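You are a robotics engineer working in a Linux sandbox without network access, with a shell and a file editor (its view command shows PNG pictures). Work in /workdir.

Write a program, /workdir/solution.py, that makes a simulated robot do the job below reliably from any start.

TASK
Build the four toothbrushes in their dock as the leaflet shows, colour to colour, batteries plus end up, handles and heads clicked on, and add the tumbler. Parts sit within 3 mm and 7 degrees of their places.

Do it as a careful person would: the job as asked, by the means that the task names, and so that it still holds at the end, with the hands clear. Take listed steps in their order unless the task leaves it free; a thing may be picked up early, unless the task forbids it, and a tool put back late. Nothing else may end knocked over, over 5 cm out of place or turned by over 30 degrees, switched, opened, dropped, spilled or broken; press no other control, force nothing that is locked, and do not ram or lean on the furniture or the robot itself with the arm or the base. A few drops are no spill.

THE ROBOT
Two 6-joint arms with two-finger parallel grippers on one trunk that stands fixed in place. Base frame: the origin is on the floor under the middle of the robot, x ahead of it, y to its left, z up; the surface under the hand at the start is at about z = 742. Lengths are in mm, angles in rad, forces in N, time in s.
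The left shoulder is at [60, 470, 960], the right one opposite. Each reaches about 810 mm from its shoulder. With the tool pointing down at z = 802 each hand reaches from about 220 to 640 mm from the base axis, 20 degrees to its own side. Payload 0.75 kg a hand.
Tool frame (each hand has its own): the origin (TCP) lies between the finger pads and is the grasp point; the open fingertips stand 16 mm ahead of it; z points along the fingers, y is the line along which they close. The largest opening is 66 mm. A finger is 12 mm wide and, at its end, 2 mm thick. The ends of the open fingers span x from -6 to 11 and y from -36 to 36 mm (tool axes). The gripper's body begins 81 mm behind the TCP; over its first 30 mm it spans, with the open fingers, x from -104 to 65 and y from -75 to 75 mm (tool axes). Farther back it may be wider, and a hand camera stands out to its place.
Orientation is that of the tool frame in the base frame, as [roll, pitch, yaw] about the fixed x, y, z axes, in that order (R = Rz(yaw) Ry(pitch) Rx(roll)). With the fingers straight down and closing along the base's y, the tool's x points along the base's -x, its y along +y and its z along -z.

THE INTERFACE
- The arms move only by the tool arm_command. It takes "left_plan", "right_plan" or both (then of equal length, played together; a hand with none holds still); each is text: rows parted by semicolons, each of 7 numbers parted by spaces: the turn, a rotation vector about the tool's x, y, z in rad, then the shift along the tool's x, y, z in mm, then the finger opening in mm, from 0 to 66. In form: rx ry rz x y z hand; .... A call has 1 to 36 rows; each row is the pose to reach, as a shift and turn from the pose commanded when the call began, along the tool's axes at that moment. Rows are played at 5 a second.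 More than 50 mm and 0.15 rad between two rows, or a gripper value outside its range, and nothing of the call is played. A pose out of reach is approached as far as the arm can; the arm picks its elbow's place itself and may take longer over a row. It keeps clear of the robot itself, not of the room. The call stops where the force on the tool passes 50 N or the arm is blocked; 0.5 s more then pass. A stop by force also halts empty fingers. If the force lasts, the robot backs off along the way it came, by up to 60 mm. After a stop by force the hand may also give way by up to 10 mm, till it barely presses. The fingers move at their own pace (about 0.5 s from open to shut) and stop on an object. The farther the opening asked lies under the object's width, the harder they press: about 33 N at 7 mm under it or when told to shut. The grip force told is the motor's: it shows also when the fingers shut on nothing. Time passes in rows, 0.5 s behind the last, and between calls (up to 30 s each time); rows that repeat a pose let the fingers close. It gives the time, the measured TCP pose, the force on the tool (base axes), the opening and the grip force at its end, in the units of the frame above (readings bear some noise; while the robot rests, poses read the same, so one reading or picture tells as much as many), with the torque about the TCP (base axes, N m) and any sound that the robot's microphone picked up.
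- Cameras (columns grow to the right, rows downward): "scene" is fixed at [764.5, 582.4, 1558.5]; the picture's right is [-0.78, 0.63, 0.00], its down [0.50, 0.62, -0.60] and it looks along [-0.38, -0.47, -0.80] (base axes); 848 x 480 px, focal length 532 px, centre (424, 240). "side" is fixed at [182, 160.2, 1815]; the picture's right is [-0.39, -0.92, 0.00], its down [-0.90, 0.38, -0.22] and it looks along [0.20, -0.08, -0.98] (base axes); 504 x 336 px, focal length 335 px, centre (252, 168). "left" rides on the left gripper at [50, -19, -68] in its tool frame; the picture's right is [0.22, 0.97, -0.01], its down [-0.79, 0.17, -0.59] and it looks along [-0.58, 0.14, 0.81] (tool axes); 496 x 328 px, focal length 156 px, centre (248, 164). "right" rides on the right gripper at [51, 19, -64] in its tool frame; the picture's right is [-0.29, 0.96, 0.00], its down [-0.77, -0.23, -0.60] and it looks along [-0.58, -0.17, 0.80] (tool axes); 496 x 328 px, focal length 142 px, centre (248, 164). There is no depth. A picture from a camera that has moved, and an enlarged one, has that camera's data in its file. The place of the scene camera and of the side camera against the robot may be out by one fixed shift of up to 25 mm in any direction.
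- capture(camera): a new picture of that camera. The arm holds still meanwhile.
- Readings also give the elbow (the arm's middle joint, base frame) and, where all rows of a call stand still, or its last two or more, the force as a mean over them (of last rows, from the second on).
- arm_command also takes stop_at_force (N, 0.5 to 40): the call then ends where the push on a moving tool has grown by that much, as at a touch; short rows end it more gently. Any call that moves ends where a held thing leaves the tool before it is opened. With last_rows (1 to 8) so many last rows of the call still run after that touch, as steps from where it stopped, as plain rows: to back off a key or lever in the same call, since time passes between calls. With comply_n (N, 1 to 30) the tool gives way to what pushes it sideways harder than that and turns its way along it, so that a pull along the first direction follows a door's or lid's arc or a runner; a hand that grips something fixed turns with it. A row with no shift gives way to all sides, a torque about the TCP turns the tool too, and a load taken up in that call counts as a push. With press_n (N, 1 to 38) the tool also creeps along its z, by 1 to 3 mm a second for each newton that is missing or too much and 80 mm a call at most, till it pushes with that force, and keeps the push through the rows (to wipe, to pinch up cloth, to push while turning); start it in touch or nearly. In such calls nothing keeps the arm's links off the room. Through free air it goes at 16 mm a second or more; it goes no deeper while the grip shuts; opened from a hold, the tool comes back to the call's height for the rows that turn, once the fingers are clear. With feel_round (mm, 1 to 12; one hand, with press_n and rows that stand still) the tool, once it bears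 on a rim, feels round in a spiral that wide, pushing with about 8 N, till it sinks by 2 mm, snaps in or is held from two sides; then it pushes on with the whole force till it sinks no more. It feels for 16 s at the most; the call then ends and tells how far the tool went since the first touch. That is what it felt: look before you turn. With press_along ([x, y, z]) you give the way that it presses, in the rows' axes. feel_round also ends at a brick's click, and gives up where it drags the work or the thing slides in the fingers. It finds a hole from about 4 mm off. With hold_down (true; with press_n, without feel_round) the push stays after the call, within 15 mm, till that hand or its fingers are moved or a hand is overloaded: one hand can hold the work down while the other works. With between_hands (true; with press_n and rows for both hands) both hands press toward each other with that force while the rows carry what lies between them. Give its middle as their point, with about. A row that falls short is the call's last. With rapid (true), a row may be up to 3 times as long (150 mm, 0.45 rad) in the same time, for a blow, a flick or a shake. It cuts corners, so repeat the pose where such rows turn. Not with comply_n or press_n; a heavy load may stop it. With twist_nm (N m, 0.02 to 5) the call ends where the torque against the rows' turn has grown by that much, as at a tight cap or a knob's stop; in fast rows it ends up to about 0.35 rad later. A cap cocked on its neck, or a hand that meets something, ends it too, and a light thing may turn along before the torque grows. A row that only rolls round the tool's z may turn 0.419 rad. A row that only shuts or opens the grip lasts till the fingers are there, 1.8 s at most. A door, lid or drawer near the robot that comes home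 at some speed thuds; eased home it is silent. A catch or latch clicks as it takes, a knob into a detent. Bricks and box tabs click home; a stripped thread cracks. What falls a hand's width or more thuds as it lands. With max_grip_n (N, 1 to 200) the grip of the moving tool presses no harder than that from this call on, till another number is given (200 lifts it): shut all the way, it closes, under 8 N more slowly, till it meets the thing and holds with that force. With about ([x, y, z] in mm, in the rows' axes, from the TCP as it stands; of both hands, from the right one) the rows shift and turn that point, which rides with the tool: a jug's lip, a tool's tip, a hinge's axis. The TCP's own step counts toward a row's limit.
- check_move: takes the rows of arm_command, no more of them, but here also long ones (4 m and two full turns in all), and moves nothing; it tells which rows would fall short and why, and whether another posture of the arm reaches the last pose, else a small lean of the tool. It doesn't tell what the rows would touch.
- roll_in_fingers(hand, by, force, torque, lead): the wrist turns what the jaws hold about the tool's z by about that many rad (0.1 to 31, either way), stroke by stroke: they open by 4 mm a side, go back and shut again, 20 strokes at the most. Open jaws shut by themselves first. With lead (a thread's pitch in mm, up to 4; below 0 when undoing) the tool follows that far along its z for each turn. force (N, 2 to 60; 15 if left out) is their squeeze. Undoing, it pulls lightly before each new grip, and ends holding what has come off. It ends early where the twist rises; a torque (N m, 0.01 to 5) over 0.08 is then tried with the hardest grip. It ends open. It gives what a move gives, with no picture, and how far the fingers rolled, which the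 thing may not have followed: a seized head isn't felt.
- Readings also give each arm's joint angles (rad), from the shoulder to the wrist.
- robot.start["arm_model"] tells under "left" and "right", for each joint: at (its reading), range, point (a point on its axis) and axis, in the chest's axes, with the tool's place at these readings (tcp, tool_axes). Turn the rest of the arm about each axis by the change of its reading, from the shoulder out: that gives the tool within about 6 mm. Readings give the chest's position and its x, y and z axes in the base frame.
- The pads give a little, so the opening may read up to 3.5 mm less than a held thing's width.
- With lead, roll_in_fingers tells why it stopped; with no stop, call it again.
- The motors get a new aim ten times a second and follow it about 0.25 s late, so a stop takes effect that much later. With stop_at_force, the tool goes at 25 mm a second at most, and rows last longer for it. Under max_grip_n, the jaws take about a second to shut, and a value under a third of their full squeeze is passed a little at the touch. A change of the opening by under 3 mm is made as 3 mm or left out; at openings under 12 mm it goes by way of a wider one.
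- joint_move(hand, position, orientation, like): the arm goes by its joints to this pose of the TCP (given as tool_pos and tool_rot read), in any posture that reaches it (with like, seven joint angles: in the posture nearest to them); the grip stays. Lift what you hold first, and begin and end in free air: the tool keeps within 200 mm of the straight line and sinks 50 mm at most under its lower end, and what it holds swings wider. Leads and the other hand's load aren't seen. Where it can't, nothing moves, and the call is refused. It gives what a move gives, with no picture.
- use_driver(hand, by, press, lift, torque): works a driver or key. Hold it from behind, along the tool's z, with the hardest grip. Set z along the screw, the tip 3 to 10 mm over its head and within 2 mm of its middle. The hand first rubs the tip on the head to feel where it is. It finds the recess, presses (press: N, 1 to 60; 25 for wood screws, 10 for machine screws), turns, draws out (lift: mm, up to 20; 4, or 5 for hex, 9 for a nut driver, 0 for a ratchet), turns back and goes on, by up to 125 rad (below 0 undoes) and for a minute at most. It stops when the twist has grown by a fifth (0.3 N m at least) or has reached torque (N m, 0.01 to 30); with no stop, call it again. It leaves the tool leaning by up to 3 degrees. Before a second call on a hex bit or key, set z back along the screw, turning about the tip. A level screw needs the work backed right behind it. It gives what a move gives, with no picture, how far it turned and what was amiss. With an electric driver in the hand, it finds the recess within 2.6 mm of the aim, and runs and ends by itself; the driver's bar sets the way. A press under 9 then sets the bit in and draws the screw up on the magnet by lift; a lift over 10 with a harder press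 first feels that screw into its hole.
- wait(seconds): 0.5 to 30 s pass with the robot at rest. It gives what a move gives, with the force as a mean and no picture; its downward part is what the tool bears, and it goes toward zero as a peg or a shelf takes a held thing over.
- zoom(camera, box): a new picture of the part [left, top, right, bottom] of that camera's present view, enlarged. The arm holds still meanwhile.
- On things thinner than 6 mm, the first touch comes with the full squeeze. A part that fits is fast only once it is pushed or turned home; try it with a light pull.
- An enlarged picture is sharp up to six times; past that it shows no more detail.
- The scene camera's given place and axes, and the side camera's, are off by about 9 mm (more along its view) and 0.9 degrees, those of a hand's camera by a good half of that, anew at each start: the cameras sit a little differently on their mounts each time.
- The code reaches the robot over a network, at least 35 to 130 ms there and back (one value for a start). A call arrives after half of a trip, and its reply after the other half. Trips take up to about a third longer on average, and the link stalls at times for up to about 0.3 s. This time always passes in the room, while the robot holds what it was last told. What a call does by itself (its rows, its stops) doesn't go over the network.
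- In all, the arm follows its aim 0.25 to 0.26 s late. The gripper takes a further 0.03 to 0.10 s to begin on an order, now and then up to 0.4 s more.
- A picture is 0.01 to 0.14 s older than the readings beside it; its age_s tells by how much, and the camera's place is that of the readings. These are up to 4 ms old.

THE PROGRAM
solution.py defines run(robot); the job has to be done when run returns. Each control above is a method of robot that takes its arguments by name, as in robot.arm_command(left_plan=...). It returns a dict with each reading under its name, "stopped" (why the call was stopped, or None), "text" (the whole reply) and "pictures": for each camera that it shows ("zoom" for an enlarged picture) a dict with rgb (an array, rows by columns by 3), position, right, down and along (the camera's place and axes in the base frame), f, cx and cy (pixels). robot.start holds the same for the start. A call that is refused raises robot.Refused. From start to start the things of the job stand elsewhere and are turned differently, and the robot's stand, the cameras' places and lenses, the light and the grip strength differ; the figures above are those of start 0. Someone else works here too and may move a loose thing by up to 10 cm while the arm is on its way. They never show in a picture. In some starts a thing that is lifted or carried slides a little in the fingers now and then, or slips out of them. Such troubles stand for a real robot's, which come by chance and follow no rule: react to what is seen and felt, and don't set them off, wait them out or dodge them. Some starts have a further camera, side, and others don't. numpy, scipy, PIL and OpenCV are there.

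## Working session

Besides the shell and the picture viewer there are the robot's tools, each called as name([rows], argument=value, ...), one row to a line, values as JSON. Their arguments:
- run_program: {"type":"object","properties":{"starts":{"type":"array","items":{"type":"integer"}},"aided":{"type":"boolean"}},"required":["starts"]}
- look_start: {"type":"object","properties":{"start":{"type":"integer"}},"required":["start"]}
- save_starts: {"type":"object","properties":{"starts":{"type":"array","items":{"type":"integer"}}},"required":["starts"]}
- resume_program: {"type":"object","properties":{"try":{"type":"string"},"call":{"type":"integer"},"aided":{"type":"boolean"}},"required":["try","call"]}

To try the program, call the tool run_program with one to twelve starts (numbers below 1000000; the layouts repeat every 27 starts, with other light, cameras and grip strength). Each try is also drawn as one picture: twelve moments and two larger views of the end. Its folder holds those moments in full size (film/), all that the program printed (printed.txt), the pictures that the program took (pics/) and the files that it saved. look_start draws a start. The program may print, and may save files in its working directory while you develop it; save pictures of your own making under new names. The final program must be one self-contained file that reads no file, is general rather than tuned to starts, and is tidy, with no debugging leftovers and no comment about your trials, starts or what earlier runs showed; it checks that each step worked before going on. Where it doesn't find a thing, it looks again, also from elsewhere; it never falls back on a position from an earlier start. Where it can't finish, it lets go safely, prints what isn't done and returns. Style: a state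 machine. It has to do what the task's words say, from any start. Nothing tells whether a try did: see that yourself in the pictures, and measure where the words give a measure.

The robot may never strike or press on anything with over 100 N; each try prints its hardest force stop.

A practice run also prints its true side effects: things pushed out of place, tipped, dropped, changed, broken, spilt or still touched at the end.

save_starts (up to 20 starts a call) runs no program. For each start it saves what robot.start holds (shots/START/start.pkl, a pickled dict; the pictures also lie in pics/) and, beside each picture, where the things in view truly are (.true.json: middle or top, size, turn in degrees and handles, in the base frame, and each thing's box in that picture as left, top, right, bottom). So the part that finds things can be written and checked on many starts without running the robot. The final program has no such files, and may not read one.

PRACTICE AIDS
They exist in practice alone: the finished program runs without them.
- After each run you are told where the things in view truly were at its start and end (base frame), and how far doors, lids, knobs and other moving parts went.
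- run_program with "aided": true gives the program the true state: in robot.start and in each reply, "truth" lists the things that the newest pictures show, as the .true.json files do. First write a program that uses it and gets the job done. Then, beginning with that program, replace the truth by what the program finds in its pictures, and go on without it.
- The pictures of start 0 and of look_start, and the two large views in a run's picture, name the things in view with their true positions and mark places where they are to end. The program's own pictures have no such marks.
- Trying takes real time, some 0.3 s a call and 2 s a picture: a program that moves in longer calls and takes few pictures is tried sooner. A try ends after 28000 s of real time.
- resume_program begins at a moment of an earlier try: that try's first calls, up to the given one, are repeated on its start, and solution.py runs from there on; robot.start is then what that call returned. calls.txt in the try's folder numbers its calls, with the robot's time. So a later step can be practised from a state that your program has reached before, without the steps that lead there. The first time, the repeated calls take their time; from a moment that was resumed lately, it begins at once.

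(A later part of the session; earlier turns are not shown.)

```bash
cd /workdir && ls && wc -l src/*.py && cat src/a_kin.py src/c_parts.py
```

```text
dev
pics
runs
shots
solution.py
src
start0
tr.py
v
   162 src/a_kin.py
   351 src/b_vision.py
   152 src/c_parts.py
   183 src/d_arm.py
   306 src/e_room.py
   389 src/f_find.py
   137 src/g_plan.py
   169 src/h_skill.py
   211 src/i_job.py
  2060 total
import math
import re
from collections import namedtuple
from contextlib import suppress

import cv2
import numpy as np
from scipy import ndimage
from scipy.optimize import least_squares
from scipy.spatial import ConvexHull
from scipy.spatial.transform import Rotation

# ----------------------------------------------------------------------------
# Geometry and arm kinematics (mm, rad; poses are 4 x 4 matrices)
# ----------------------------------------------------------------------------

UP = np.array([0.0, 0.0, 1.0])
JOINTS = [0, 1, 3, 4, 5, 6]  # the third of the seven readings is no joint


def unit(v):
    v = np.asarray(v, float)
    return v / np.maximum(np.linalg.norm(v, axis=-1, keepdims=True), 1e-12)


def wrap(angle):
    return (angle + np.pi) % (2 * np.pi) - np.pi


def exp_rot(v):
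    return Rotation.from_rotvec(np.array(v, float)).as_matrix()


def log_rot(R):
    return Rotation.from_matrix(np.array(R)).as_rotvec()


def axis_rot(axis, angle):
    """Rotations about a coordinate axis (0, 1, 2), for an array of angles."""
    angle = np.asarray(angle, float)
    i, j = (axis + 1) % 3, (axis + 2) % 3
    R = np.zeros(angle.shape + (3, 3))
    R[..., axis, axis] = 1.0
    R[..., i, i] = R[..., j, j] = np.cos(angle)
    R[..., j, i] = np.sin(angle)
    R[..., i, j] = -R[..., j, i]
    return R


def pose(R=np.eye(3), p=np.zeros(3)):
    R, p = np.asarray(R, float), np.asarray(p, float)
    T = np.zeros(np.broadcast_shapes(R.shape[:-2], p.shape[:-1]) + (4, 4))
    T[..., :3, :3], T[..., :3, 3], T[..., 3, 3] = R, p, 1.0
    return T


def inverse(T):
    Rt = np.swapaxes(T[..., :3, :3], -1, -2)
    return pose(Rt, -(Rt @ T[..., :3, 3:])[..., 0])


def apply(T, points):
    return np.asarray(points, float) @ np.swapaxes(T[..., :3, :3], -1, -2) + (
        T[..., None, :3, 3] if T.ndim > 2 else T[:3, 3])


def shifted(T, by):
    """The pose moved by a vector of the base frame."""
    return pose(T[..., :3, :3], T[..., :3, 3] + by)


def twist(v):
    """The pose given by a shift and a rotation vector."""
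    return pose(exp_rot(v[3:]), v[:3])


def twist_between(A, B):
    D = inverse(A) @ B
    return np.concatenate([D[..., :3, 3], log_rot(D[..., :3, :3])], -1)


def between(A, B, t):
    turn = log_rot(A[:3, :3].T @ B[:3, :3])
    return pose(A[:3, :3] @ exp_rot(turn * t), A[:3, 3] + t * (B[:3, 3] - A[:3, 3]))


def heading_of(T):
    return math.atan2(T[1, 0], T[0, 0])


def gap_between(A, B):
    """Distance and angle between two poses."""
    return (float(np.linalg.norm(A[:3, 3] - B[:3, 3])),
            float(np.linalg.norm(log_rot(A[:3, :3].T @ B[:3, :3]))))


class Kinematics:
    """Waist, shoulder, elbow and a ball wrist, measured from the robot's arm model."""

    def __init__(self, model, chest):
        points = np.array(model["point"])[JOINTS]
        at = np.array(model["at"])[JOINTS]
        self.low, self.high = np.array(model["range"])[JOINTS].T
        self.sign = float(np.sign(model["axis"][0][2]))
        self.shoulder = points[1] + np.round(chest)
        upper = points[2] - points[1]
        self.upper = float(np.linalg.norm(upper))
        self.crank = math.acos(upper[2] / self.upper) * np.sign(
            upper[:2] @ [math.cos(at[0]), self.sign * math.sin(at[0])]) - at[1]
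        self.fore = float(np.linalg.norm(points[4] - points[2]))
        self.hand = float(np.linalg.norm(np.array(model["tcp"]) - points[4]))

    def frames(self, q):
        """Tool pose, joint axes and a point on each axis."""
        q, s = np.asarray(q, float), self.sign
        waist = axis_rot(2, s * q[..., 0])
        upper = waist @ axis_rot(1, q[..., 1] + self.crank)
        fore = waist @ axis_rot(1, q[..., 1] + q[..., 2])
        rolled = fore @ axis_rot(2, s * q[..., 3])
        tool = rolled @ axis_rot(1, q[..., 4]) @ axis_rot(2, s * q[..., 5])
        elbow = self.shoulder + self.upper * upper[..., 2]
        wrist = elbow + self.fore * fore[..., 2]
        shoulder = np.broadcast_to(self.shoulder, elbow.shape)
        axes = np.stack([s * waist[..., 2], waist[..., 1], waist[..., 1], s * fore[..., 2],
                         rolled[..., 1], s * tool[..., 2]], -2)
        points = np.stack([shoulder, shoulder, elbow, wrist, wrist, wrist], -2)
        return pose(tool, wrist + self.hand * tool[..., 2]), axes, points

    def forward(self, q):
        return self.frames(q)[0]

    def jacobian(self, q):
        """Rows: shift of the TCP, then turn, both in base axes."""
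        T, axes, points = self.frames(q)
        return np.vstack([np.cross(axes, T[:3, 3] - points).T, axes.T])

    def solve(self, T, flipped=False):
        """Joint angles for tool poses; NaN where the wrist is out of reach."""
        s = self.sign
        w = T[..., :3, 3] - self.hand * T[..., :3, 2] - self.shoulder
        heading = np.arctan2(w[..., 1], w[..., 0])
        bend = ((w ** 2).sum(-1) - self.upper ** 2 - self.fore ** 2) / (2 * self.upper * self.fore)
        elbow = np.arccos(np.where(np.abs(bend) <= 1, bend, np.nan))
        shoulder = np.arctan2(np.hypot(w[..., 0], w[..., 1]), w[..., 2]) - np.arctan2(
            self.fore * np.sin(elbow), self.upper + self.fore * np.cos(elbow))
        fore = axis_rot(2, heading) @ axis_rot(1, shoulder + elbow)
        W = np.swapaxes(fore, -1, -2) @ T[..., :3, :3]
        f = -1.0 if flipped else 1.0
        return np.stack([s * heading, shoulder - self.crank, elbow + self.crank,
                         s * np.arctan2(f * W[..., 1, 2], f * W[..., 0, 2]),
                         f * np.arccos(np.clip(W[..., 2, 2], -1, 1)),
                         s * np.arctan2(f * W[..., 2, 1], -f * W[..., 2, 0])], -1)

    def slack(self, q):
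        """How far the joints are from their limits (negative if out of range or reach)."""
        return np.nan_to_num(np.minimum(q - self.low, self.high - q), nan=-1.0).min(-1)


def read_pose(reply, side):
    return pose(Rotation.from_euler("xyz", reply[side + "_tool_rot"]).as_matrix(),
                reply[side + "_tool_pos"])
def trace(*a): pass  # DEV
from b_vision import *  # DEV


# ----------------------------------------------------------------------------
# The shapes of the set, for a dock 300 mm long; its true size is measured
# ----------------------------------------------------------------------------

PROFILES = {
    "socket": [(18.3, 16, 1, OWN, 0), (18.55, 34.6, 0, OWN, 1), (17.8, 35.3, 0, OWN, 1),
               (15.4, 35.3, 0, OWN, 1), (14.2, 33.3, 1, OWN, -1), (14.5, 16, 1, OWN, 0)],
    "ring": [(28.0, 16, 0, WHITE, 0), (28.05, 26, 1, WHITE, 1), (23.6, 26, 1, WHITE, 0),
             (23.7, 16, 0, WHITE, 0)],
    "barrel": [(0, 0, 0, OWN, 0), (13.35, 0, 0, OWN, 0), (13.3, 36.7, 0, OWN, 0),
               (10.45, 36.7, 0, OWN, 0), (10.55, 44.0, 0, OWN, 0), (9.7, 45.0, 0, OWN, 0),
               (8.6, 45.0, 0, OWN, 0), (7.8, 43.9, 1, OWN, -1), (7.8, 8, 0, OWN, -1),
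               (0, 8, 0, OWN, 0)],
    "battery": [(0, 0, 0, GREY, 0), (7.15, 0, 1, BLACK, 0), (7.25, 36.5, 1, YELLOW, 0),
                (7.25, 50, 1, GREY, 0), (0, 51, 0, GREY, 0)],
    "handle": [(0, 36, 0, WHITE, -1), (11.65, 36, 0, WHITE, -1), (11.65, 0, 0, WHITE, 0),
               (13.53, 0, 0, WHITE, 0), (13.5, 35.2, 1, OWN, 0), (12.44, 61.9, 1, WHITE, 0),
               (11.24, 73.3, 0, WHITE, 0), (7.56, 80.7, 0, WHITE, 0), (3.05, 80.7, 0, GREY, 0),
               (3.05, 95.8, 0, GREY, 0), (1.15, 98.0, 0, GREY, 0), (0, 98.0, 0, GREY, 0)],
    "head": [(0, 0, 0, OWN, 0), (6.92, 0, 0, OWN, 0), (7.02, 19.5, 1, WHITE, 0),
             (4.2, 36.2, 0, WHITE, 0), (3.3, 62, 0, WHITE, 0), (0, 62, 0, WHITE, 0)],
    "brush": [(0, -4.5, 0, WHITE, 0), (4.3, -4.3, 0, WHITE, 0), (7, -2, 0, WHITE, 0),
              (7, 3, 0, WHITE, 0), (6.1, 3.2, 0, WHITE, 0), (6.15, 10.9, 0, WHITE, 0),
              (3.9, 10.9, 1, OWN, 0), (0, 10.9, 0, OWN, 0)],
    "tumbler": [(0, 0, 0, TEAL, 0), (21.45, 0, 0, TEAL, 0), (27.87, 78.4, 1, TEAL, 1),
                (25.75, 78.4, 1, TEAL, -1), (19.6, 3, 0, TEAL, -1), (0, 3, 0, TEAL, 0)],
}
PLATE = (299.3, 86.6, 16.0)
BEVEL = 1.5
SEATS = (-114.0, -60.0, -6.0, 48.0, 111.2)  # along the dock: four sockets, then the ring
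BRUSH_HEIGHT = 66.7
# Sections of a finger in the tool's frame: z, x from and to, y from and to beyond the opening.
FINGER = [(16.0, -1.15, 8.7, 0.0, 1.62), (-15.0, -12.25, 14.9, 3.08, 15.25),
          (-45.0, -24.0, 26.0, 3.0, 23.0), (-62.0, -24.0, 27.0, 3.0, 23.0)]
PAD_MIDDLE = 3.0  # the fingers' middle line, along the tool's x


def part_model(kind, colour, scale):
    """A part stands on z = 0; the bristles of a head point along -y."""
    model = [(Lathe(PROFILES[kind], scale), np.eye(4), colour)]
    if kind == "head":
        model.append((Lathe(PROFILES["brush"], scale),
                      pose(axis_rot(0, np.pi / 2), [0, 0, BRUSH_HEIGHT * scale]), colour))
    return model


def dock_model(colours, scale):
    """The dock stands on z = 0; its x points to the ring and its -y to the front."""
    model = [(Lathe(PROFILES["socket" if i < 4 else "ring"], scale),
              pose(p=[x * scale, 0, 0]), colours[i] if i < 4 else WHITE)
             for i, x in enumerate(SEATS)]
    corners = [(x * (PLATE[0] / 2 - inset), y * (PLATE[1] / 2 - inset), z)
               for x in (-1, 1) for y in (-1, 1)
               for inset, z in ((0, 0), (0, PLATE[2] - BEVEL), (BEVEL, PLATE[2]))]
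    return model + [(Convex(np.array(corners) * scale, GREY, 10.0), np.eye(4), GREY)]


def finger_corners(opening, sign, sections=FINGER):
    return np.array([(x, sign * (opening / 2 + y), z) for z, back, front, inner, outer in sections
                     for x in (back, front) for y in (inner, outer)])


def fingertips_model(opening):
    return [(Convex(finger_corners(opening, sign, FINGER[:2]), BLACK, -5.0), np.eye(4), BLACK)
            for sign in (-1, 1)]


# Per kind: the height of its most telling patch of colour, how it lies (height of that point
# and tilt in degrees) and spheres along its axis (height, radius) that stand for its bulk.
MARK = {"barrel": 24.0, "battery": 20.0, "handle": 49.0, "head": 10.0, "tumbler": 42.0}
LYING = {"barrel": (13.4, 90), "battery": (7.2, 90), "handle": (12.6, 92.5), "head": (7.0, 90),
         "tumbler": (24.6, 85.3)}
BULK = {"barrel": [(12, 14), (26, 15), (36, 13.5)],
        "battery": [(8, 8), (20, 8), (32, 8), (45, 9)],
        "handle": [(10, 15), (24, 14.5), (40, 14), (56, 13.5), (70, 12.5), (87, 5), (95, 4.5)],
        "head": [(6, 8.5), (17, 8), (29, 6.5), (40, 5), (49, 5), (58, 5), (66, 11.5)],
        "tumbler": [(20, 25), (40, 26.5), (62, 31)]}
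RACK_TOP = 12.5
# Per kind, in the leaflet's order: the height of its foot in the dock, and how deep it goes in.
HOMES = {"barrel": (16.0, 19.3), "battery": (24.0, 37.4), "handle": (53.0, 8.4),
         "head": (134.0, 17.5), "tumbler": (16.0, 10.0)}
HOSTS = {"battery": "barrel", "handle": "barrel", "head": "handle"}
CLICKING = ("handle", "head")


class Part:
    """One part of the set and what is known of it."""

    def __init__(self, kind, colour, scale, seat):
        self.kind, self.colour, self.scale, self.seat = kind, colour, scale, seat
        self.model = part_model(kind, colour, scale)
        self.mark = np.array([0, 0, MARK[kind] * scale])
        self.bulk = np.array([(0, 0, z, r) for z, r in BULK[kind]]) * scale
        self.home = pose(p=np.array([SEATS[seat], 0, HOMES[kind][0]]) * scale)
        self.depth = HOMES[kind][1] * scale
        self.T = None  # its pose, while that is known and it is not in a hand
        self.in_dock = self.clicked = self.done = False
        self.setbacks = 0
        self.failed_turns = []  # how the tool was turned in grips that did not work

    def __str__(self):
        return f"{COLOUR_NAMES[self.colour]} {self.kind}" if self.colour <= BLUE else self.kind

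    def spheres(self, T):
        return np.c_[apply(T, self.bulk[:, :3]), self.bulk[:, 3]]

    def middle(self):
        return apply(self.T, self.bulk[:, :3].mean(0))

    def sits(self, offset):
        """Whether the part is home, given its pose as seen from its place."""
        shift, turn = offset[:3, 3], log_rot(offset[:3, :3])
        heard = self.clicked or self.kind not in CLICKING
        return (np.hypot(*shift[:2]) < 3 and shift[2] < (2.2 if heard else 0.8 if self.setbacks > 1 else -np.inf)
                and np.linalg.norm(turn if self.kind == "head" else offset[:2, 2]) < math.radians(5))

    def resting(self, lying, heading, floor, roll=0.0):
        """Its pose on a floor of that height, with the mark above the origin."""
        if not lying:
            return pose(axis_rot(2, heading), [0, 0, floor])
        height, tilt = LYING[self.kind]
        R = axis_rot(2, heading) @ axis_rot(1, math.radians(tilt)) @ axis_rot(2, roll)
        return pose(R, UP * (floor + height * self.scale) - R @ self.mark)


class Dock:
    def __init__(self, colours, scale, T):
        self.colours, self.scale, self.T = colours, scale, T
        self.model = dock_model(colours, scale)

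    def parts(self):
        """The parts that belong in it, in the order of building."""
        own = {"battery": BLACK, "tumbler": TEAL}
        return [Part(kind, own.get(kind) or self.colours[seat], self.scale, seat)
                for kind in HOMES for seat in ((4,) if kind == "tumbler" else (3, 2, 1, 0))]

    def corners(self):
        return apply(self.T, box_corners((-150, -44, 0), (150, 44, 25)) * self.scale)


def box_corners(low, high):
    return np.array([(x, y, z) for x in (low[0], high[0]) for y in (low[1], high[1])
                     for z in (low[2], high[2])], float)


def box_distance(points, low, high):
    """Signed distance of points from a box."""
    out = np.maximum(np.asarray(low) - points, points - np.asarray(high))
    return np.sqrt((np.maximum(out, 0) ** 2).sum(-1)) + np.minimum(out.max(-1), 0)
```

```bash
cd /workdir && cat src/d_arm.py src/e_room.py
```

```text
from c_parts import *  # DEV


# ----------------------------------------------------------------------------
# One arm: its true geometry, its soft joints and its camera
# ----------------------------------------------------------------------------

# A joint comes to rest off its aim by its sag (rad per N m of gravity), and short of that by
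# its friction (rad, and rad per N m). What this leaves out is learnt from move to move.
SAG = np.array([0.0, 2.3, 2.5, 10.0, 8.0, 8.0]) * 1e-3
FRICTION = np.array([2.8, 3.5, 4.5, 4.0, 3.8, 3.5]) * 1e-3
LOAD_FRICTION = np.array([0.0, 1.4, 1.3, 4.0, 2.0, 15.0]) * 1e-3
STIFFNESS = np.array([150.0, 270.0, 280.0, 80.0, 95.0, 38.0])  # N m per rad
HARDEST_PUSH = 36.0  # N
EMPTY = 2.5  # fingers that are shut closer than this hold nothing


class Setback(Exception):
    """A step did not go as planned."""


class Arm:
    def __init__(self, robot, side):
        self.robot, self.side = robot, side
        self.kin = Kinematics(robot.start["arm_model"][side], robot.start["chest position"])
        self.set_errors(np.zeros(18))
        self.clicks = 0
        self.read(robot.start)
        self.aim, self.in_step = self.q.copy(), False
        self.opening = 66.0
        self.learnt = np.zeros((2, 6))
        self.held, self.grip = None, None  # the part in the fingers and its pose in the tool
        self.lens = robot.start["pictures"][side]
        self.balance = white_balance(self.lens)
        self.mount = self.find_mount(inverse(read_pose(robot.start, side)) @ camera_pose(self.lens))

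    def find_mount(self, told):
        """Where the camera really sits, from how it sees the fingertips."""
        fits = [Fit([View(self.lens, told)], fingertips_model(self.gap), pose(p=told[:3, 2] * d),
                    spread((4, 4, 8), 0.35, told[:3, :3], told[:3, 3]), search=8) for d in (-8, 0, 8)]
        return inverse(max(fits, key=lambda fit: fit.share).T) @ told

    def set_errors(self, errors):
        self.offsets, self.base, self.tip = errors[:6], twist(errors[6:12]), twist(errors[12:])

    def tool_at(self, q):
        """The true pose of the tool at these joint readings."""
        return self.base @ self.kin.forward(q + self.offsets) @ self.tip

    def joints_for(self, T):
        return self.kin.solve(inverse(self.base) @ T @ inverse(self.tip)) - self.offsets

    @property
    def tool(self):
        return self.tool_at(self.q)

    def read(self, reply):
        """Take in a reply; the joint readings are sharpened by the reading of the tool's pose."""
        q, T = np.array(reply[self.side + "_joint angles"])[JOINTS], read_pose(reply, self.side)
        F, noise = self.kin.forward(q), np.array([0.15, 0.15, 0.15, 1e-3, 1e-3, 1e-3])
        J = self.kin.jacobian(q) / noise[:, None]
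        miss = np.r_[T[:3, 3] - F[:3, 3], log_rot(T[:3, :3] @ F[:3, :3].T)] / noise
        self.q = q + np.linalg.solve(J.T @ J + np.eye(6) / 8e-4 ** 2, J.T @ miss)
        self.gap = float(reply[self.side + "_finger_gap"])
        self.force = np.array(reply[self.side + "_ft_force"])

    def call(self, control, **arguments):
        """One call to the robot; the clicks that it heard are counted."""
        try:
            reply = getattr(self.robot, control)(**arguments)
        except self.robot.Refused as refusal:
            raise Setback(f"{control} was refused: {refusal}") from refusal
        self.clicks += len(re.findall(r"heard.*(?:snap|click)", reply["text"]))
        return reply

    def gravity(self, q):
        """The torque of the arm's own weight on each joint, in N m."""
        T, axes, points = self.kin.frames(q)
        links = ((0.8, 0.33 * points[1] + 0.67 * points[2], 2),
                 (0.85, 0.37 * points[2] + 0.63 * points[3], 3), (0.75, apply(T, [-20, 0, -110]), 6))
        return sum((np.cross(centre - points, -9.81e-3 * mass * UP) * axes).sum(1) * (np.arange(6) < n)
                   for mass, centre, n in links)

    def lag(self, q, way):
        """Reading less aim, for joints that have come there in the given directions."""
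        load = self.gravity(q)
        return (SAG * load - way * (FRICTION + LOAD_FRICTION * np.abs(load))
                + self.learnt[(way > 0) * 1, range(6)])

    def give(self, q):
        """How far the aims must lie beyond a posture for each newton of a push straight down."""
        T, axes, points = self.kin.frames(q + self.offsets)
        lever = (T @ (PAD_MIDDLE, 0, 8, 1))[..., None, :3] - points
        return -1e-3 * np.cross(axes, lever)[..., 2] / STIFFNESS

    def play(self, aims, **options):
        """Send joint aims as rows; steps too long for one row are divided."""
        self.get_in_step()
        rows = [self.aim]
        for aim in aims:
            distance, angle = gap_between(self.kin.forward(rows[-1]), self.kin.forward(aim))
            rows += list(np.linspace(rows[-1], aim, int(max(distance / 47, angle / 0.142)) + 2)[1:])
        for first in range(1, len(rows), 36):
            chunk = np.array(rows[first:first + 36])
            steps = twist_between(self.kin.forward(self.aim), self.kin.forward(chunk))
            plan = "; ".join("%.6f %.6f %.6f %.3f %.3f %.3f %.1f" % (*s[3:], *s[:3], self.opening)
                             for s in steps)
            reply = self.call("arm_command", **{self.side + "_plan": plan}, **options)
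            self.read(reply)
            self.aim = chunk[-1]
            if reply["stopped"] or "out of reach" in reply["text"]:
                self.aim, self.in_step = self.q - SAG * self.gravity(self.q), False
                raise Setback(f"the {self.side} arm stopped: {reply['stopped'] or 'out of reach'}")

    def get_in_step(self):
        """Rows count from the commanded pose; this makes that pose known, where the robot allows."""
        if not self.in_step:
            T = self.kin.forward(self.aim)
            with suppress(Setback):
                reply = self.call("joint_move", hand=self.side, position=T[:3, 3].tolist(),
                                  orientation=Rotation.from_matrix(T[:3, :3]).as_euler("xyz").tolist(),
                                  like=np.insert(self.aim, 2, 0).tolist())
                self.read(reply)
                self.in_step = not reply["stopped"]

    def follow(self, path, free=True):
        """Bring the joints along a path. In free air, learn how far they lag."""
        start, last, aim, aims = self.q, self.q, self.aim, []
        way = np.zeros(6)
        if np.abs(path[-1] - start).max() > 0.3:
            self.learnt *= 0.7
        for q in path:
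            moving = np.abs(q - last) > 7e-4
            way, last = np.where(moving, np.sign(q - last), way), np.where(moving, q, last)
            aim = np.where(way != 0, q - self.lag(q, way), aim)
            aims.append(aim)
        self.play(aims + [aim])
        if free and np.abs(self.q - path[-1]).max() > 0.04:
            self.aim, self.in_step = self.q - SAG * self.gravity(self.q), False
            raise Setback(f"the {self.side} arm did not get where it was sent")
        if free:
            miss = np.clip(self.q - path[-1], -0.008, 0.008)
            rows = (way > 0) * 1, range(6)
            self.learnt[rows] = np.clip(self.learnt[rows] + 0.25 * miss * (way != 0), -0.015, 0.015)

    def glide(self, T, pace=8.0, free=True):
        """Move the tool along a straight line, slowing down toward its end."""
        start = self.tool
        distance, angle = gap_between(start, T)
        count = int(max(distance / pace, angle / 0.05)) + (2 if distance > 3 else 1)
        shares = np.sin(np.pi / 2 * np.arange(1, count + 1) / count)
        path = self.joints_for(np.array([between(start, T, share) for share in shares]))
        if self.kin.slack(path).min() < 0 or np.abs(np.diff(np.vstack([self.q, path]), axis=0)).max() > 0.6:
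            raise Setback(f"the {self.side} arm cannot reach there")
        self.follow(path, free)

    def set_fingers(self, opening, force=200):
        self.opening = float(np.clip(opening, 0, 66))
        self.play([self.aim] * 2, max_grip_n=force)

    def look(self, points=None, margin=10.0):
        """A view from the hand, enlarged to the given points and so many mm around them."""
        tool = self.tool
        whole = View(self.lens, tool @ self.mount)
        size = np.array(whole.free.shape[::-1])
        share = 1.0
        if points is not None:
            pixels = whole.project(points)
            pad = (margin * whole.f / np.maximum(whole.depth(points), 20.0))[:, None]
            low, high = np.clip((pixels - pad).min(0), 0, size), np.clip((pixels + pad).max(0), 0, size)
            share = max(((high - low) / size).max(), 1 / 6)
        if share > 0.92:
            picture = self.call("capture", camera=self.side)["pictures"][self.side]
        else:
            corner = np.clip((low + high - share * size) / 2, 0, size * (1 - share))
            box = np.r_[corner, corner + share * size].round().astype(int).tolist()
            picture = self.call("zoom", camera=self.side, box=box)["pictures"]["zoom"]
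        view = View(picture, whole.T, self.balance)
        for sign in (-1, 1):
            for first in (0, 1):
                view.hide(apply(tool, finger_corners(self.gap, sign, FINGER[first:2 + 2 * first])),
                          1.5 + view.f / 120)
        return view
from d_arm import *  # DEV


# ----------------------------------------------------------------------------
# What stands where, and how a hand gets about without touching it
# ----------------------------------------------------------------------------

# The hand behind the fingers, as boxes in the tool's frame: rail, wrist, camera and motor.
HAND = [((-20, -76, -108), (20, 76, -80)), ((-40, -42, -200), (40, 42, -100)),
        ((40, -33, -100), (68, 33, -62)), ((-112, -24, -137), (-20, 24, -90))]
HAND_POINTS = np.array([(x, y, z) for low, high in HAND for x in np.linspace(low[0], high[0], 3)
                        for y in np.linspace(low[1], high[1], 3) for z in (low[2], high[2])])
PARKED = np.array([0.0, -0.3, 1.7, 0.0, 1.7, 0.0])
FAR = 3000.0
PLATFORM = (-FAR, -FAR, -FAR), (178.0, FAR, 840.0)  # what the robot's arms stand on
CELL = 8.0
CELLS = np.stack(np.meshgrid(np.arange(160, 801, CELL), np.arange(-680, 681, CELL), indexing="ij"), -1)
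CLUTTER = 33.0  # the height allowed for holders and racks on the table
TABLE_SPREAD = np.array([0.08, 0.16, 0.5])  # of the table's colour features within one view


def hand_distance(points, opening):
    """Distance of points, given in the tool's frame, from the hand."""
    sections = np.array(FINGER[::-1])
    back, front, inner, outer = (np.interp(points[..., 2], sections[:, 0], sections[:, k])
                                 for k in range(1, 5))
    folded = np.stack([points[..., 0], np.abs(points[..., 1]) - opening / 2, points[..., 2]], -1)
    distance = box_distance(folded, np.stack([back, inner, np.full_like(back, -81)], -1),
                            np.stack([front, outer, np.full_like(back, FINGER[0][0])], -1))
    for box in HAND:
        distance = np.minimum(distance, box_distance(points, *box))
    return distance


def awkwardness(arm, q):
    """A cost for postures near the joints' limits, at full stretch or with a straight wrist."""
    stretch = q[..., 2] + arm.offsets[2] - arm.kin.crank
    slack = arm.kin.slack(q)
    cost = (3 * np.maximum(0.35 - slack, 0) + 3 * np.maximum(0.65 - q[..., 4], 0)
            + 3 * np.maximum(0.6 - stretch, 0) + 0.1 * q[..., 3] ** 2 + 0.02 * q[..., 5] ** 2)
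    fine = (slack > 0.06) & (stretch > 0.22) & (q[..., 4] > 0.25) & (q[..., 4] < 2.0)
    return np.where(fine, cost, np.inf)


def raised(T, by):
    """A tool pose moved up, but not along the line on which the fingers close."""
    return shifted(T, by * unit(UP - T[..., :3, 1] * T[..., 2:3, 1]))


def off_platform(arm, q, opening):
    """How far the robot, by its own reckoning, is from its platform in each posture."""
    tool, _, joints = arm.kin.frames(q)
    points = apply(tool, np.vstack([HAND_POINTS] + [finger_corners(opening, s) for s in (-1, 1)]))
    return np.minimum(box_distance(points, *PLATFORM).min(1), box_distance(joints[:, 3], *PLATFORM) - 50)


def paced(arm, corners, step=42.0, turn=0.125):
    """Joint angles row by row through the given postures, with a gentle start and end."""
    dense = np.vstack([np.linspace(a, b, 20) for a, b in zip(corners, corners[1:])])
    T = arm.kin.forward(dense)
    moves = twist_between(T[:-1], T[1:])
    rows = np.max([np.linalg.norm(moves[:, :3], axis=1) / step,
                   np.linalg.norm(moves[:, 3:], axis=1) / turn,
                   np.abs(np.diff(dense, axis=0)).max(1) / (1.6 * turn)], 0)
    along = np.r_[0, np.cumsum(rows + 1e-9)]
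    marks = [0.0]
    while marks[-1] < along[-1]:
        marks.append(marks[-1] + min(1.0, 0.3 + 0.8 * marks[-1], 0.04 + 0.5 * (along[-1] - marks[-1])))
    return np.array([np.interp(marks[1:], along, joint) for joint in dense.T]).T


def commonest(samples, spread):
    """The middle of the densest cluster of samples."""
    near = (np.abs(samples[::len(samples) // 150, None] - samples) < spread).all(-1)
    return np.median(samples[near[near.sum(1).argmax()]], axis=0)


class Room:
    """The table and the things on it."""

    def __init__(self, arms):
        self.arms = arms
        self.working = arms[0]
        self.table = 742.0
        self.dock = None
        self.parts = []
        self.leaflet = None  # its pose (x along it, z up its face) and its low and high corner
        self.searching = True  # while parts may stand anywhere, the hands keep high
        self.bare = np.zeros(CELLS.shape[:2], bool)
        self.clutter = np.zeros(CELLS.shape[:2], bool)
        self.to_clutter = np.full(CELLS.shape[:2], FAR)
        self.random = np.random.default_rng(0)

    def missing(self):
        return [part for part in self.parts if part.T is None and all(arm.held is not part for arm in self.arms)]

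    def others(self, *but):
        """The solids of everything known, but for some things."""
        things = [self.dock] + [part for part in self.parts if part.T is not None]
        solids = [solid for thing in things if thing not in but for solid in placed(thing.model, thing.T)]
        return solids + [solid for arm in self.arms if arm.held and arm.held not in but
                         for solid in placed(arm.held.model, arm.tool @ arm.grip)]

    def assembly(self, *but):
        """The dock with the parts in it as one model, and the solids of all else."""
        inside = [part for part in self.parts if part.in_dock and part.T is not None and part not in but]
        model = [solid for part in inside for solid in placed(part.model, inverse(self.dock.T) @ part.T)]
        return self.dock.model + model, self.others(self.dock, *inside)

    def move_dock(self, T):
        """The dock stands there now, with all that is in it."""
        T = pose(axis_rot(2, heading_of(T)), [*T[:2, 3], self.table])
        for part in self.parts:
            if part.in_dock and part.T is not None:
                part.T = T @ inverse(self.dock.T) @ part.T
        self.dock.T = T

    def behind_leaflet(self, eye, points, depth=12.0):
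        """Whether the leaflet hides each of these points."""
        if not self.leaflet:
            return np.zeros(np.shape(points)[:-1], bool)
        line = apply(inverse(self.leaflet[0]), np.linspace(eye + 0 * points, points, 12))
        return box_distance(line, *self.leaflet[1:]).min(0) < -depth

    def to_things(self, spots, *but):
        """The distance, seen from above, from spots on the table to the nearest known thing."""
        spheres, half = self.spheres(but), np.array(PLATE) * self.dock.scale / 2
        to_spheres = np.linalg.norm(spots[:, None, :2] - spheres[:, :2], axis=2) - spheres[:, 3]
        return np.minimum(to_spheres.min(1), box_distance(apply(inverse(self.dock.T), spots), -half, half))

    def map_table(self, view):
        """Note where a wide view shows bare table, and where something unknown stands on it."""
        spots = np.dstack([CELLS, np.full(CELLS.shape[:2], self.table)])
        seen = (unit(view.eye - spots)[..., 2] > 0.5) & (spots[..., 0] > PLATFORM[1][0] + 15)
        seen &= ~self.behind_leaflet(view.eye, spots, 0.0)
        plain, clear, usual = [], [], None
        for points in (spots, spots + 20 * UP):
            pixels = view.project(points)
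            shown = seen & view.shows(pixels)
            shown[shown] = np.isinf(cast(view.eye, unit(points[shown] - view.eye), self.others())[0])
            if shown.sum() < 600:
                return
            features = np.dstack(colour_features(view.colours(pixels)))
            usual = commonest(features[shown], TABLE_SPREAD) if usual is None else usual
            plain.append(shown & (np.abs(features - usual) < TABLE_SPREAD).all(-1))
            clear.append(shown)
        self.bare = np.where(clear[0], plain[0], self.bare)
        self.clutter = (self.clutter | clear[0] & clear[1]) & ~plain[0] & ~plain[1]
        self.clutter[self.clutter] = self.to_things(spots[self.clutter]) > 6
        solid = ndimage.binary_opening(self.clutter, np.ones((2, 2)))
        self.to_clutter = CELL * ndimage.distance_transform_edt(~solid) if solid.any() else self.to_clutter

    def boxes(self, arm):
        level = pose(p=UP * self.table)
        boxes = [(np.eye(4), *PLATFORM),
                 (level, (830, -FAR, -FAR), (FAR, FAR, FAR)),
                 (level, (-FAR, 720, -FAR), (FAR, FAR, FAR)),
                 (level, (-FAR, -FAR, -FAR), (FAR, -690, FAR))]
        if self.searching:
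            boxes.append((level, (-FAR, -FAR, -FAR), (FAR, FAR, 90)))
        for other in self.arms:
            boxes.append((pose(p=other.kin.shoulder), (-FAR, -80, -FAR), (70, 80, 40)))
            if other is not arm:
                boxes.append((other.tool_at(PARKED), (-115, -80, -240), (70, 80, 20)))
        if self.leaflet:
            boxes.append(self.leaflet)
        elif self.searching:
            boxes.append((pose(axis_rot(1, 0.38), [520, 0, self.table]), (0, -FAR, 0), (FAR, FAR, 320)))
        if self.dock:
            half = np.array(PLATE) * (0.5, 0.5, 1) * self.dock.scale
            boxes.append((self.dock.T, -half, half))
        return boxes

    def spheres(self, but):
        spheres = [np.zeros((0, 4))]
        spheres += [part.spheres(part.T) for part in self.parts if part.T is not None and part not in but]
        if self.dock and self.dock not in but:
            sockets = np.array([(x, 0, 20) for x in SEATS[:4]]) * self.dock.scale
            spheres.append(np.c_[apply(self.dock.T, sockets), np.full(4, 22 * self.dock.scale)])
        if self.leaflet:
            T, low, high = self.leaflet
            rim = [(x, 0, z) for x in (low[0], high[0]) for z in np.linspace(0, high[2], 12)]
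            rim += [(x, 0, high[2]) for x in np.linspace(low[0], high[0], 16)]
            spheres.append(np.c_[apply(T, rim), np.full(len(rim), 4.0)])
        return np.vstack(spheres)

    def clearance(self, arm, q, opening, but=(), working=False):
        """For each posture the least distance between the arm and anything else.

        At work, its load is left out and the fingertips may come close to the table.
        """
        tool, _, joints = arm.kin.frames(q + arm.offsets)
        tool = arm.base @ tool @ arm.tip
        forearm = apply(arm.base, joints[:, 3:4] + np.array([[0.0], [0.2], [0.4]]) * (
            joints[:, 2:3] - joints[:, 3:4]))
        load = arm.held.spheres(arm.grip) if arm.held and not working else np.zeros((0, 4))
        balls = np.concatenate([forearm, apply(tool, load[:, :3])], 1)
        radii = np.r_[[40.0] * 3, load[:, 3]]
        fingers = np.vstack([finger_corners(opening, sign) for sign in (-1, 1)])
        points = np.concatenate([balls, apply(tool, np.vstack([HAND_POINTS, fingers]))], 1)
        sizes = np.r_[radii, np.zeros(len(HAND_POINTS) + len(fingers))]
        height = points[..., 2] - self.table - sizes
        aside = ndimage.map_coordinates(self.to_clutter, ((points[..., :2] - CELLS[0, 0]) / CELL).T,
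                                        order=1, mode="nearest").T - CELL / 2 - sizes
        to_clutter = np.maximum(aside, height - CLUTTER)
        if working:
            height[:, -len(fingers):] *= 5
            to_clutter[:, -len(fingers):] = np.maximum(to_clutter[:, -len(fingers):], 1.1)
        least = np.minimum(np.minimum(height, to_clutter).min(1), off_platform(arm, q, opening) + 4)
        for T, low, high in self.boxes(arm):
            least = np.minimum(least, (box_distance(apply(inverse(T), points), low, high) - sizes).min(1))
        spheres = self.spheres(but)
        spheres = spheres[box_distance(spheres[:, :3], points.min((0, 1)), points.max((0, 1))) < 80]
        if len(spheres):
            to_hand = hand_distance(apply(inverse(tool), spheres[:, :3]), opening)
            to_balls = np.linalg.norm(balls[:, :, None] - spheres[:, :3], axis=-1) - radii[:, None]
            least = np.minimum(least, (np.minimum(to_hand, to_balls.min(1)) - spheres[:, 3]).min(1))
        return least

    def travel(self, arm, goal):
        """Take an arm to a posture, over whatever is in the way."""
        best, best_margin = None, -np.inf
        for attempt in range(120):
            corners = np.array([arm.q, goal])
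            if attempt:
                vias = corners + min(attempt / 25, 1.0) * self.random.uniform(
                    (-0.1, -0.8, -0.3, -0.2, -0.3, -0.2), (0.1, 0.0, 0.6, 0.2, 0.5, 0.2), (2, 6))
                vias = np.clip(vias, arm.kin.low + 0.06, arm.kin.high - 0.06)
                vias[:, 2] = np.maximum(vias[:, 2], corners[:, 2].min())
                vias[:, 4] = np.clip(vias[:, 4], 0.3, 1.95)
                corners = np.array([arm.q, *vias, goal])
            path = np.vstack([arm.q, paced(arm, corners, 20.0)])
            free = self.clearance(arm, path, arm.gap)
            way = np.r_[0, np.cumsum(np.abs(np.diff(path, axis=0)) @ (500, 500, 350, 150, 200, 80))]
            needed = np.minimum(np.minimum(free[0] + 0.06 * way, free[-1] + 0.06 * (way[-1] - way)), 28)
            margin = (free - needed).min()
            if margin > best_margin:
                best, best_margin = corners, margin
                touches = free.min() < min(free[0] - 1, free[-1] - 1, 8)
            if best_margin > -3 and not touches:
                break
        if touches:
            raise Setback(f"the {arm.side} arm finds no free way")
        arm.follow(paced(arm, best))

    def back_off(self, arm):
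        """Lift a hand until it is clear of everything."""
        for _ in range(4):
            if self.clearance(arm, arm.q[None], arm.gap)[0] < 15:
                arm.glide(raised(arm.tool, 25), free=False)

    def park(self, arm):
        if np.abs(arm.q - PARKED).max() > 0.1:
            self.travel(arm, PARKED)

    def engage(self, arm):
        """Only one arm works at a time."""
        for other in self.arms:
            if other is not arm:
                self.park(other)
        self.working = arm

    def viewpoints(self, arm, target, distance, elevation, bearing=(-np.pi, np.pi), but=()):
        """Postures that show a point past the fingertips, each with a cost.

        Distance, elevation (degrees) and bearing of the line of sight are given as ranges.
        """
        distance, elevation, bearing, roll = (
            self.random.uniform(*span, 900)
            for span in (distance, np.radians(elevation), bearing, (-np.pi, np.pi)))
        R = axis_rot(2, bearing) @ axis_rot(1, np.pi / 2 + elevation) @ axis_rot(2, roll)
        sight = R[:, :, 2]
        cameras = pose(R @ axis_rot(0, -0.5), target - distance[:, None] * sight)
        q = arm.joints_for(cameras @ inverse(arm.mount))
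        cost = awkwardness(arm, q)
        spheres = self.spheres(but)
        if len(spheres):
            offset = target - spheres[:, :3]
            before = np.maximum(sight @ offset.T, 0)
            aside = np.sqrt(np.maximum((offset ** 2).sum(1) - before ** 2, 0)) - spheres[:, 3]
            cost += np.clip((20 - aside) / 8, 0, 3).max(1, where=before > 5, initial=0)
        usable = np.flatnonzero(np.isfinite(cost))[:250]
        if len(usable):
            usable = usable[self.clearance(arm, q[usable], arm.gap) > 22]
        return q[usable], cost[usable]

    def view_from(self, arm, target, *ranges, **options):
        """Go to the nearest good viewpoint; tells whether there was one."""
        self.engage(arm)
        q, cost = self.viewpoints(arm, np.asarray(target, float), *ranges, **options)
        if len(q):
            self.travel(arm, q[np.argmin(cost + 0.4 * np.linalg.norm(q - arm.q, axis=1))])
        return len(q) > 0

    def views_around(self, arm, target, distance, elevation, but):
        """Go to up to three viewpoints on different sides of a point, one after the other."""
        bearing = (-np.pi, np.pi)
        for _ in range(3):
            if (self.view_from(arm, target, distance, elevation, bearing, but)
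                    or self.view_from(arm, target, (distance[0], 360), (25, 75), but=but)):
                yield
                sight = target - apply(arm.tool, arm.mount[:3, 3])
                bearing = math.atan2(sight[1], sight[0]) + np.array([0.8, 2 * np.pi - 0.8])

    def nearest_arm(self, point):
        return min(self.arms, key=lambda arm: np.linalg.norm(arm.kin.shoulder - point))
```

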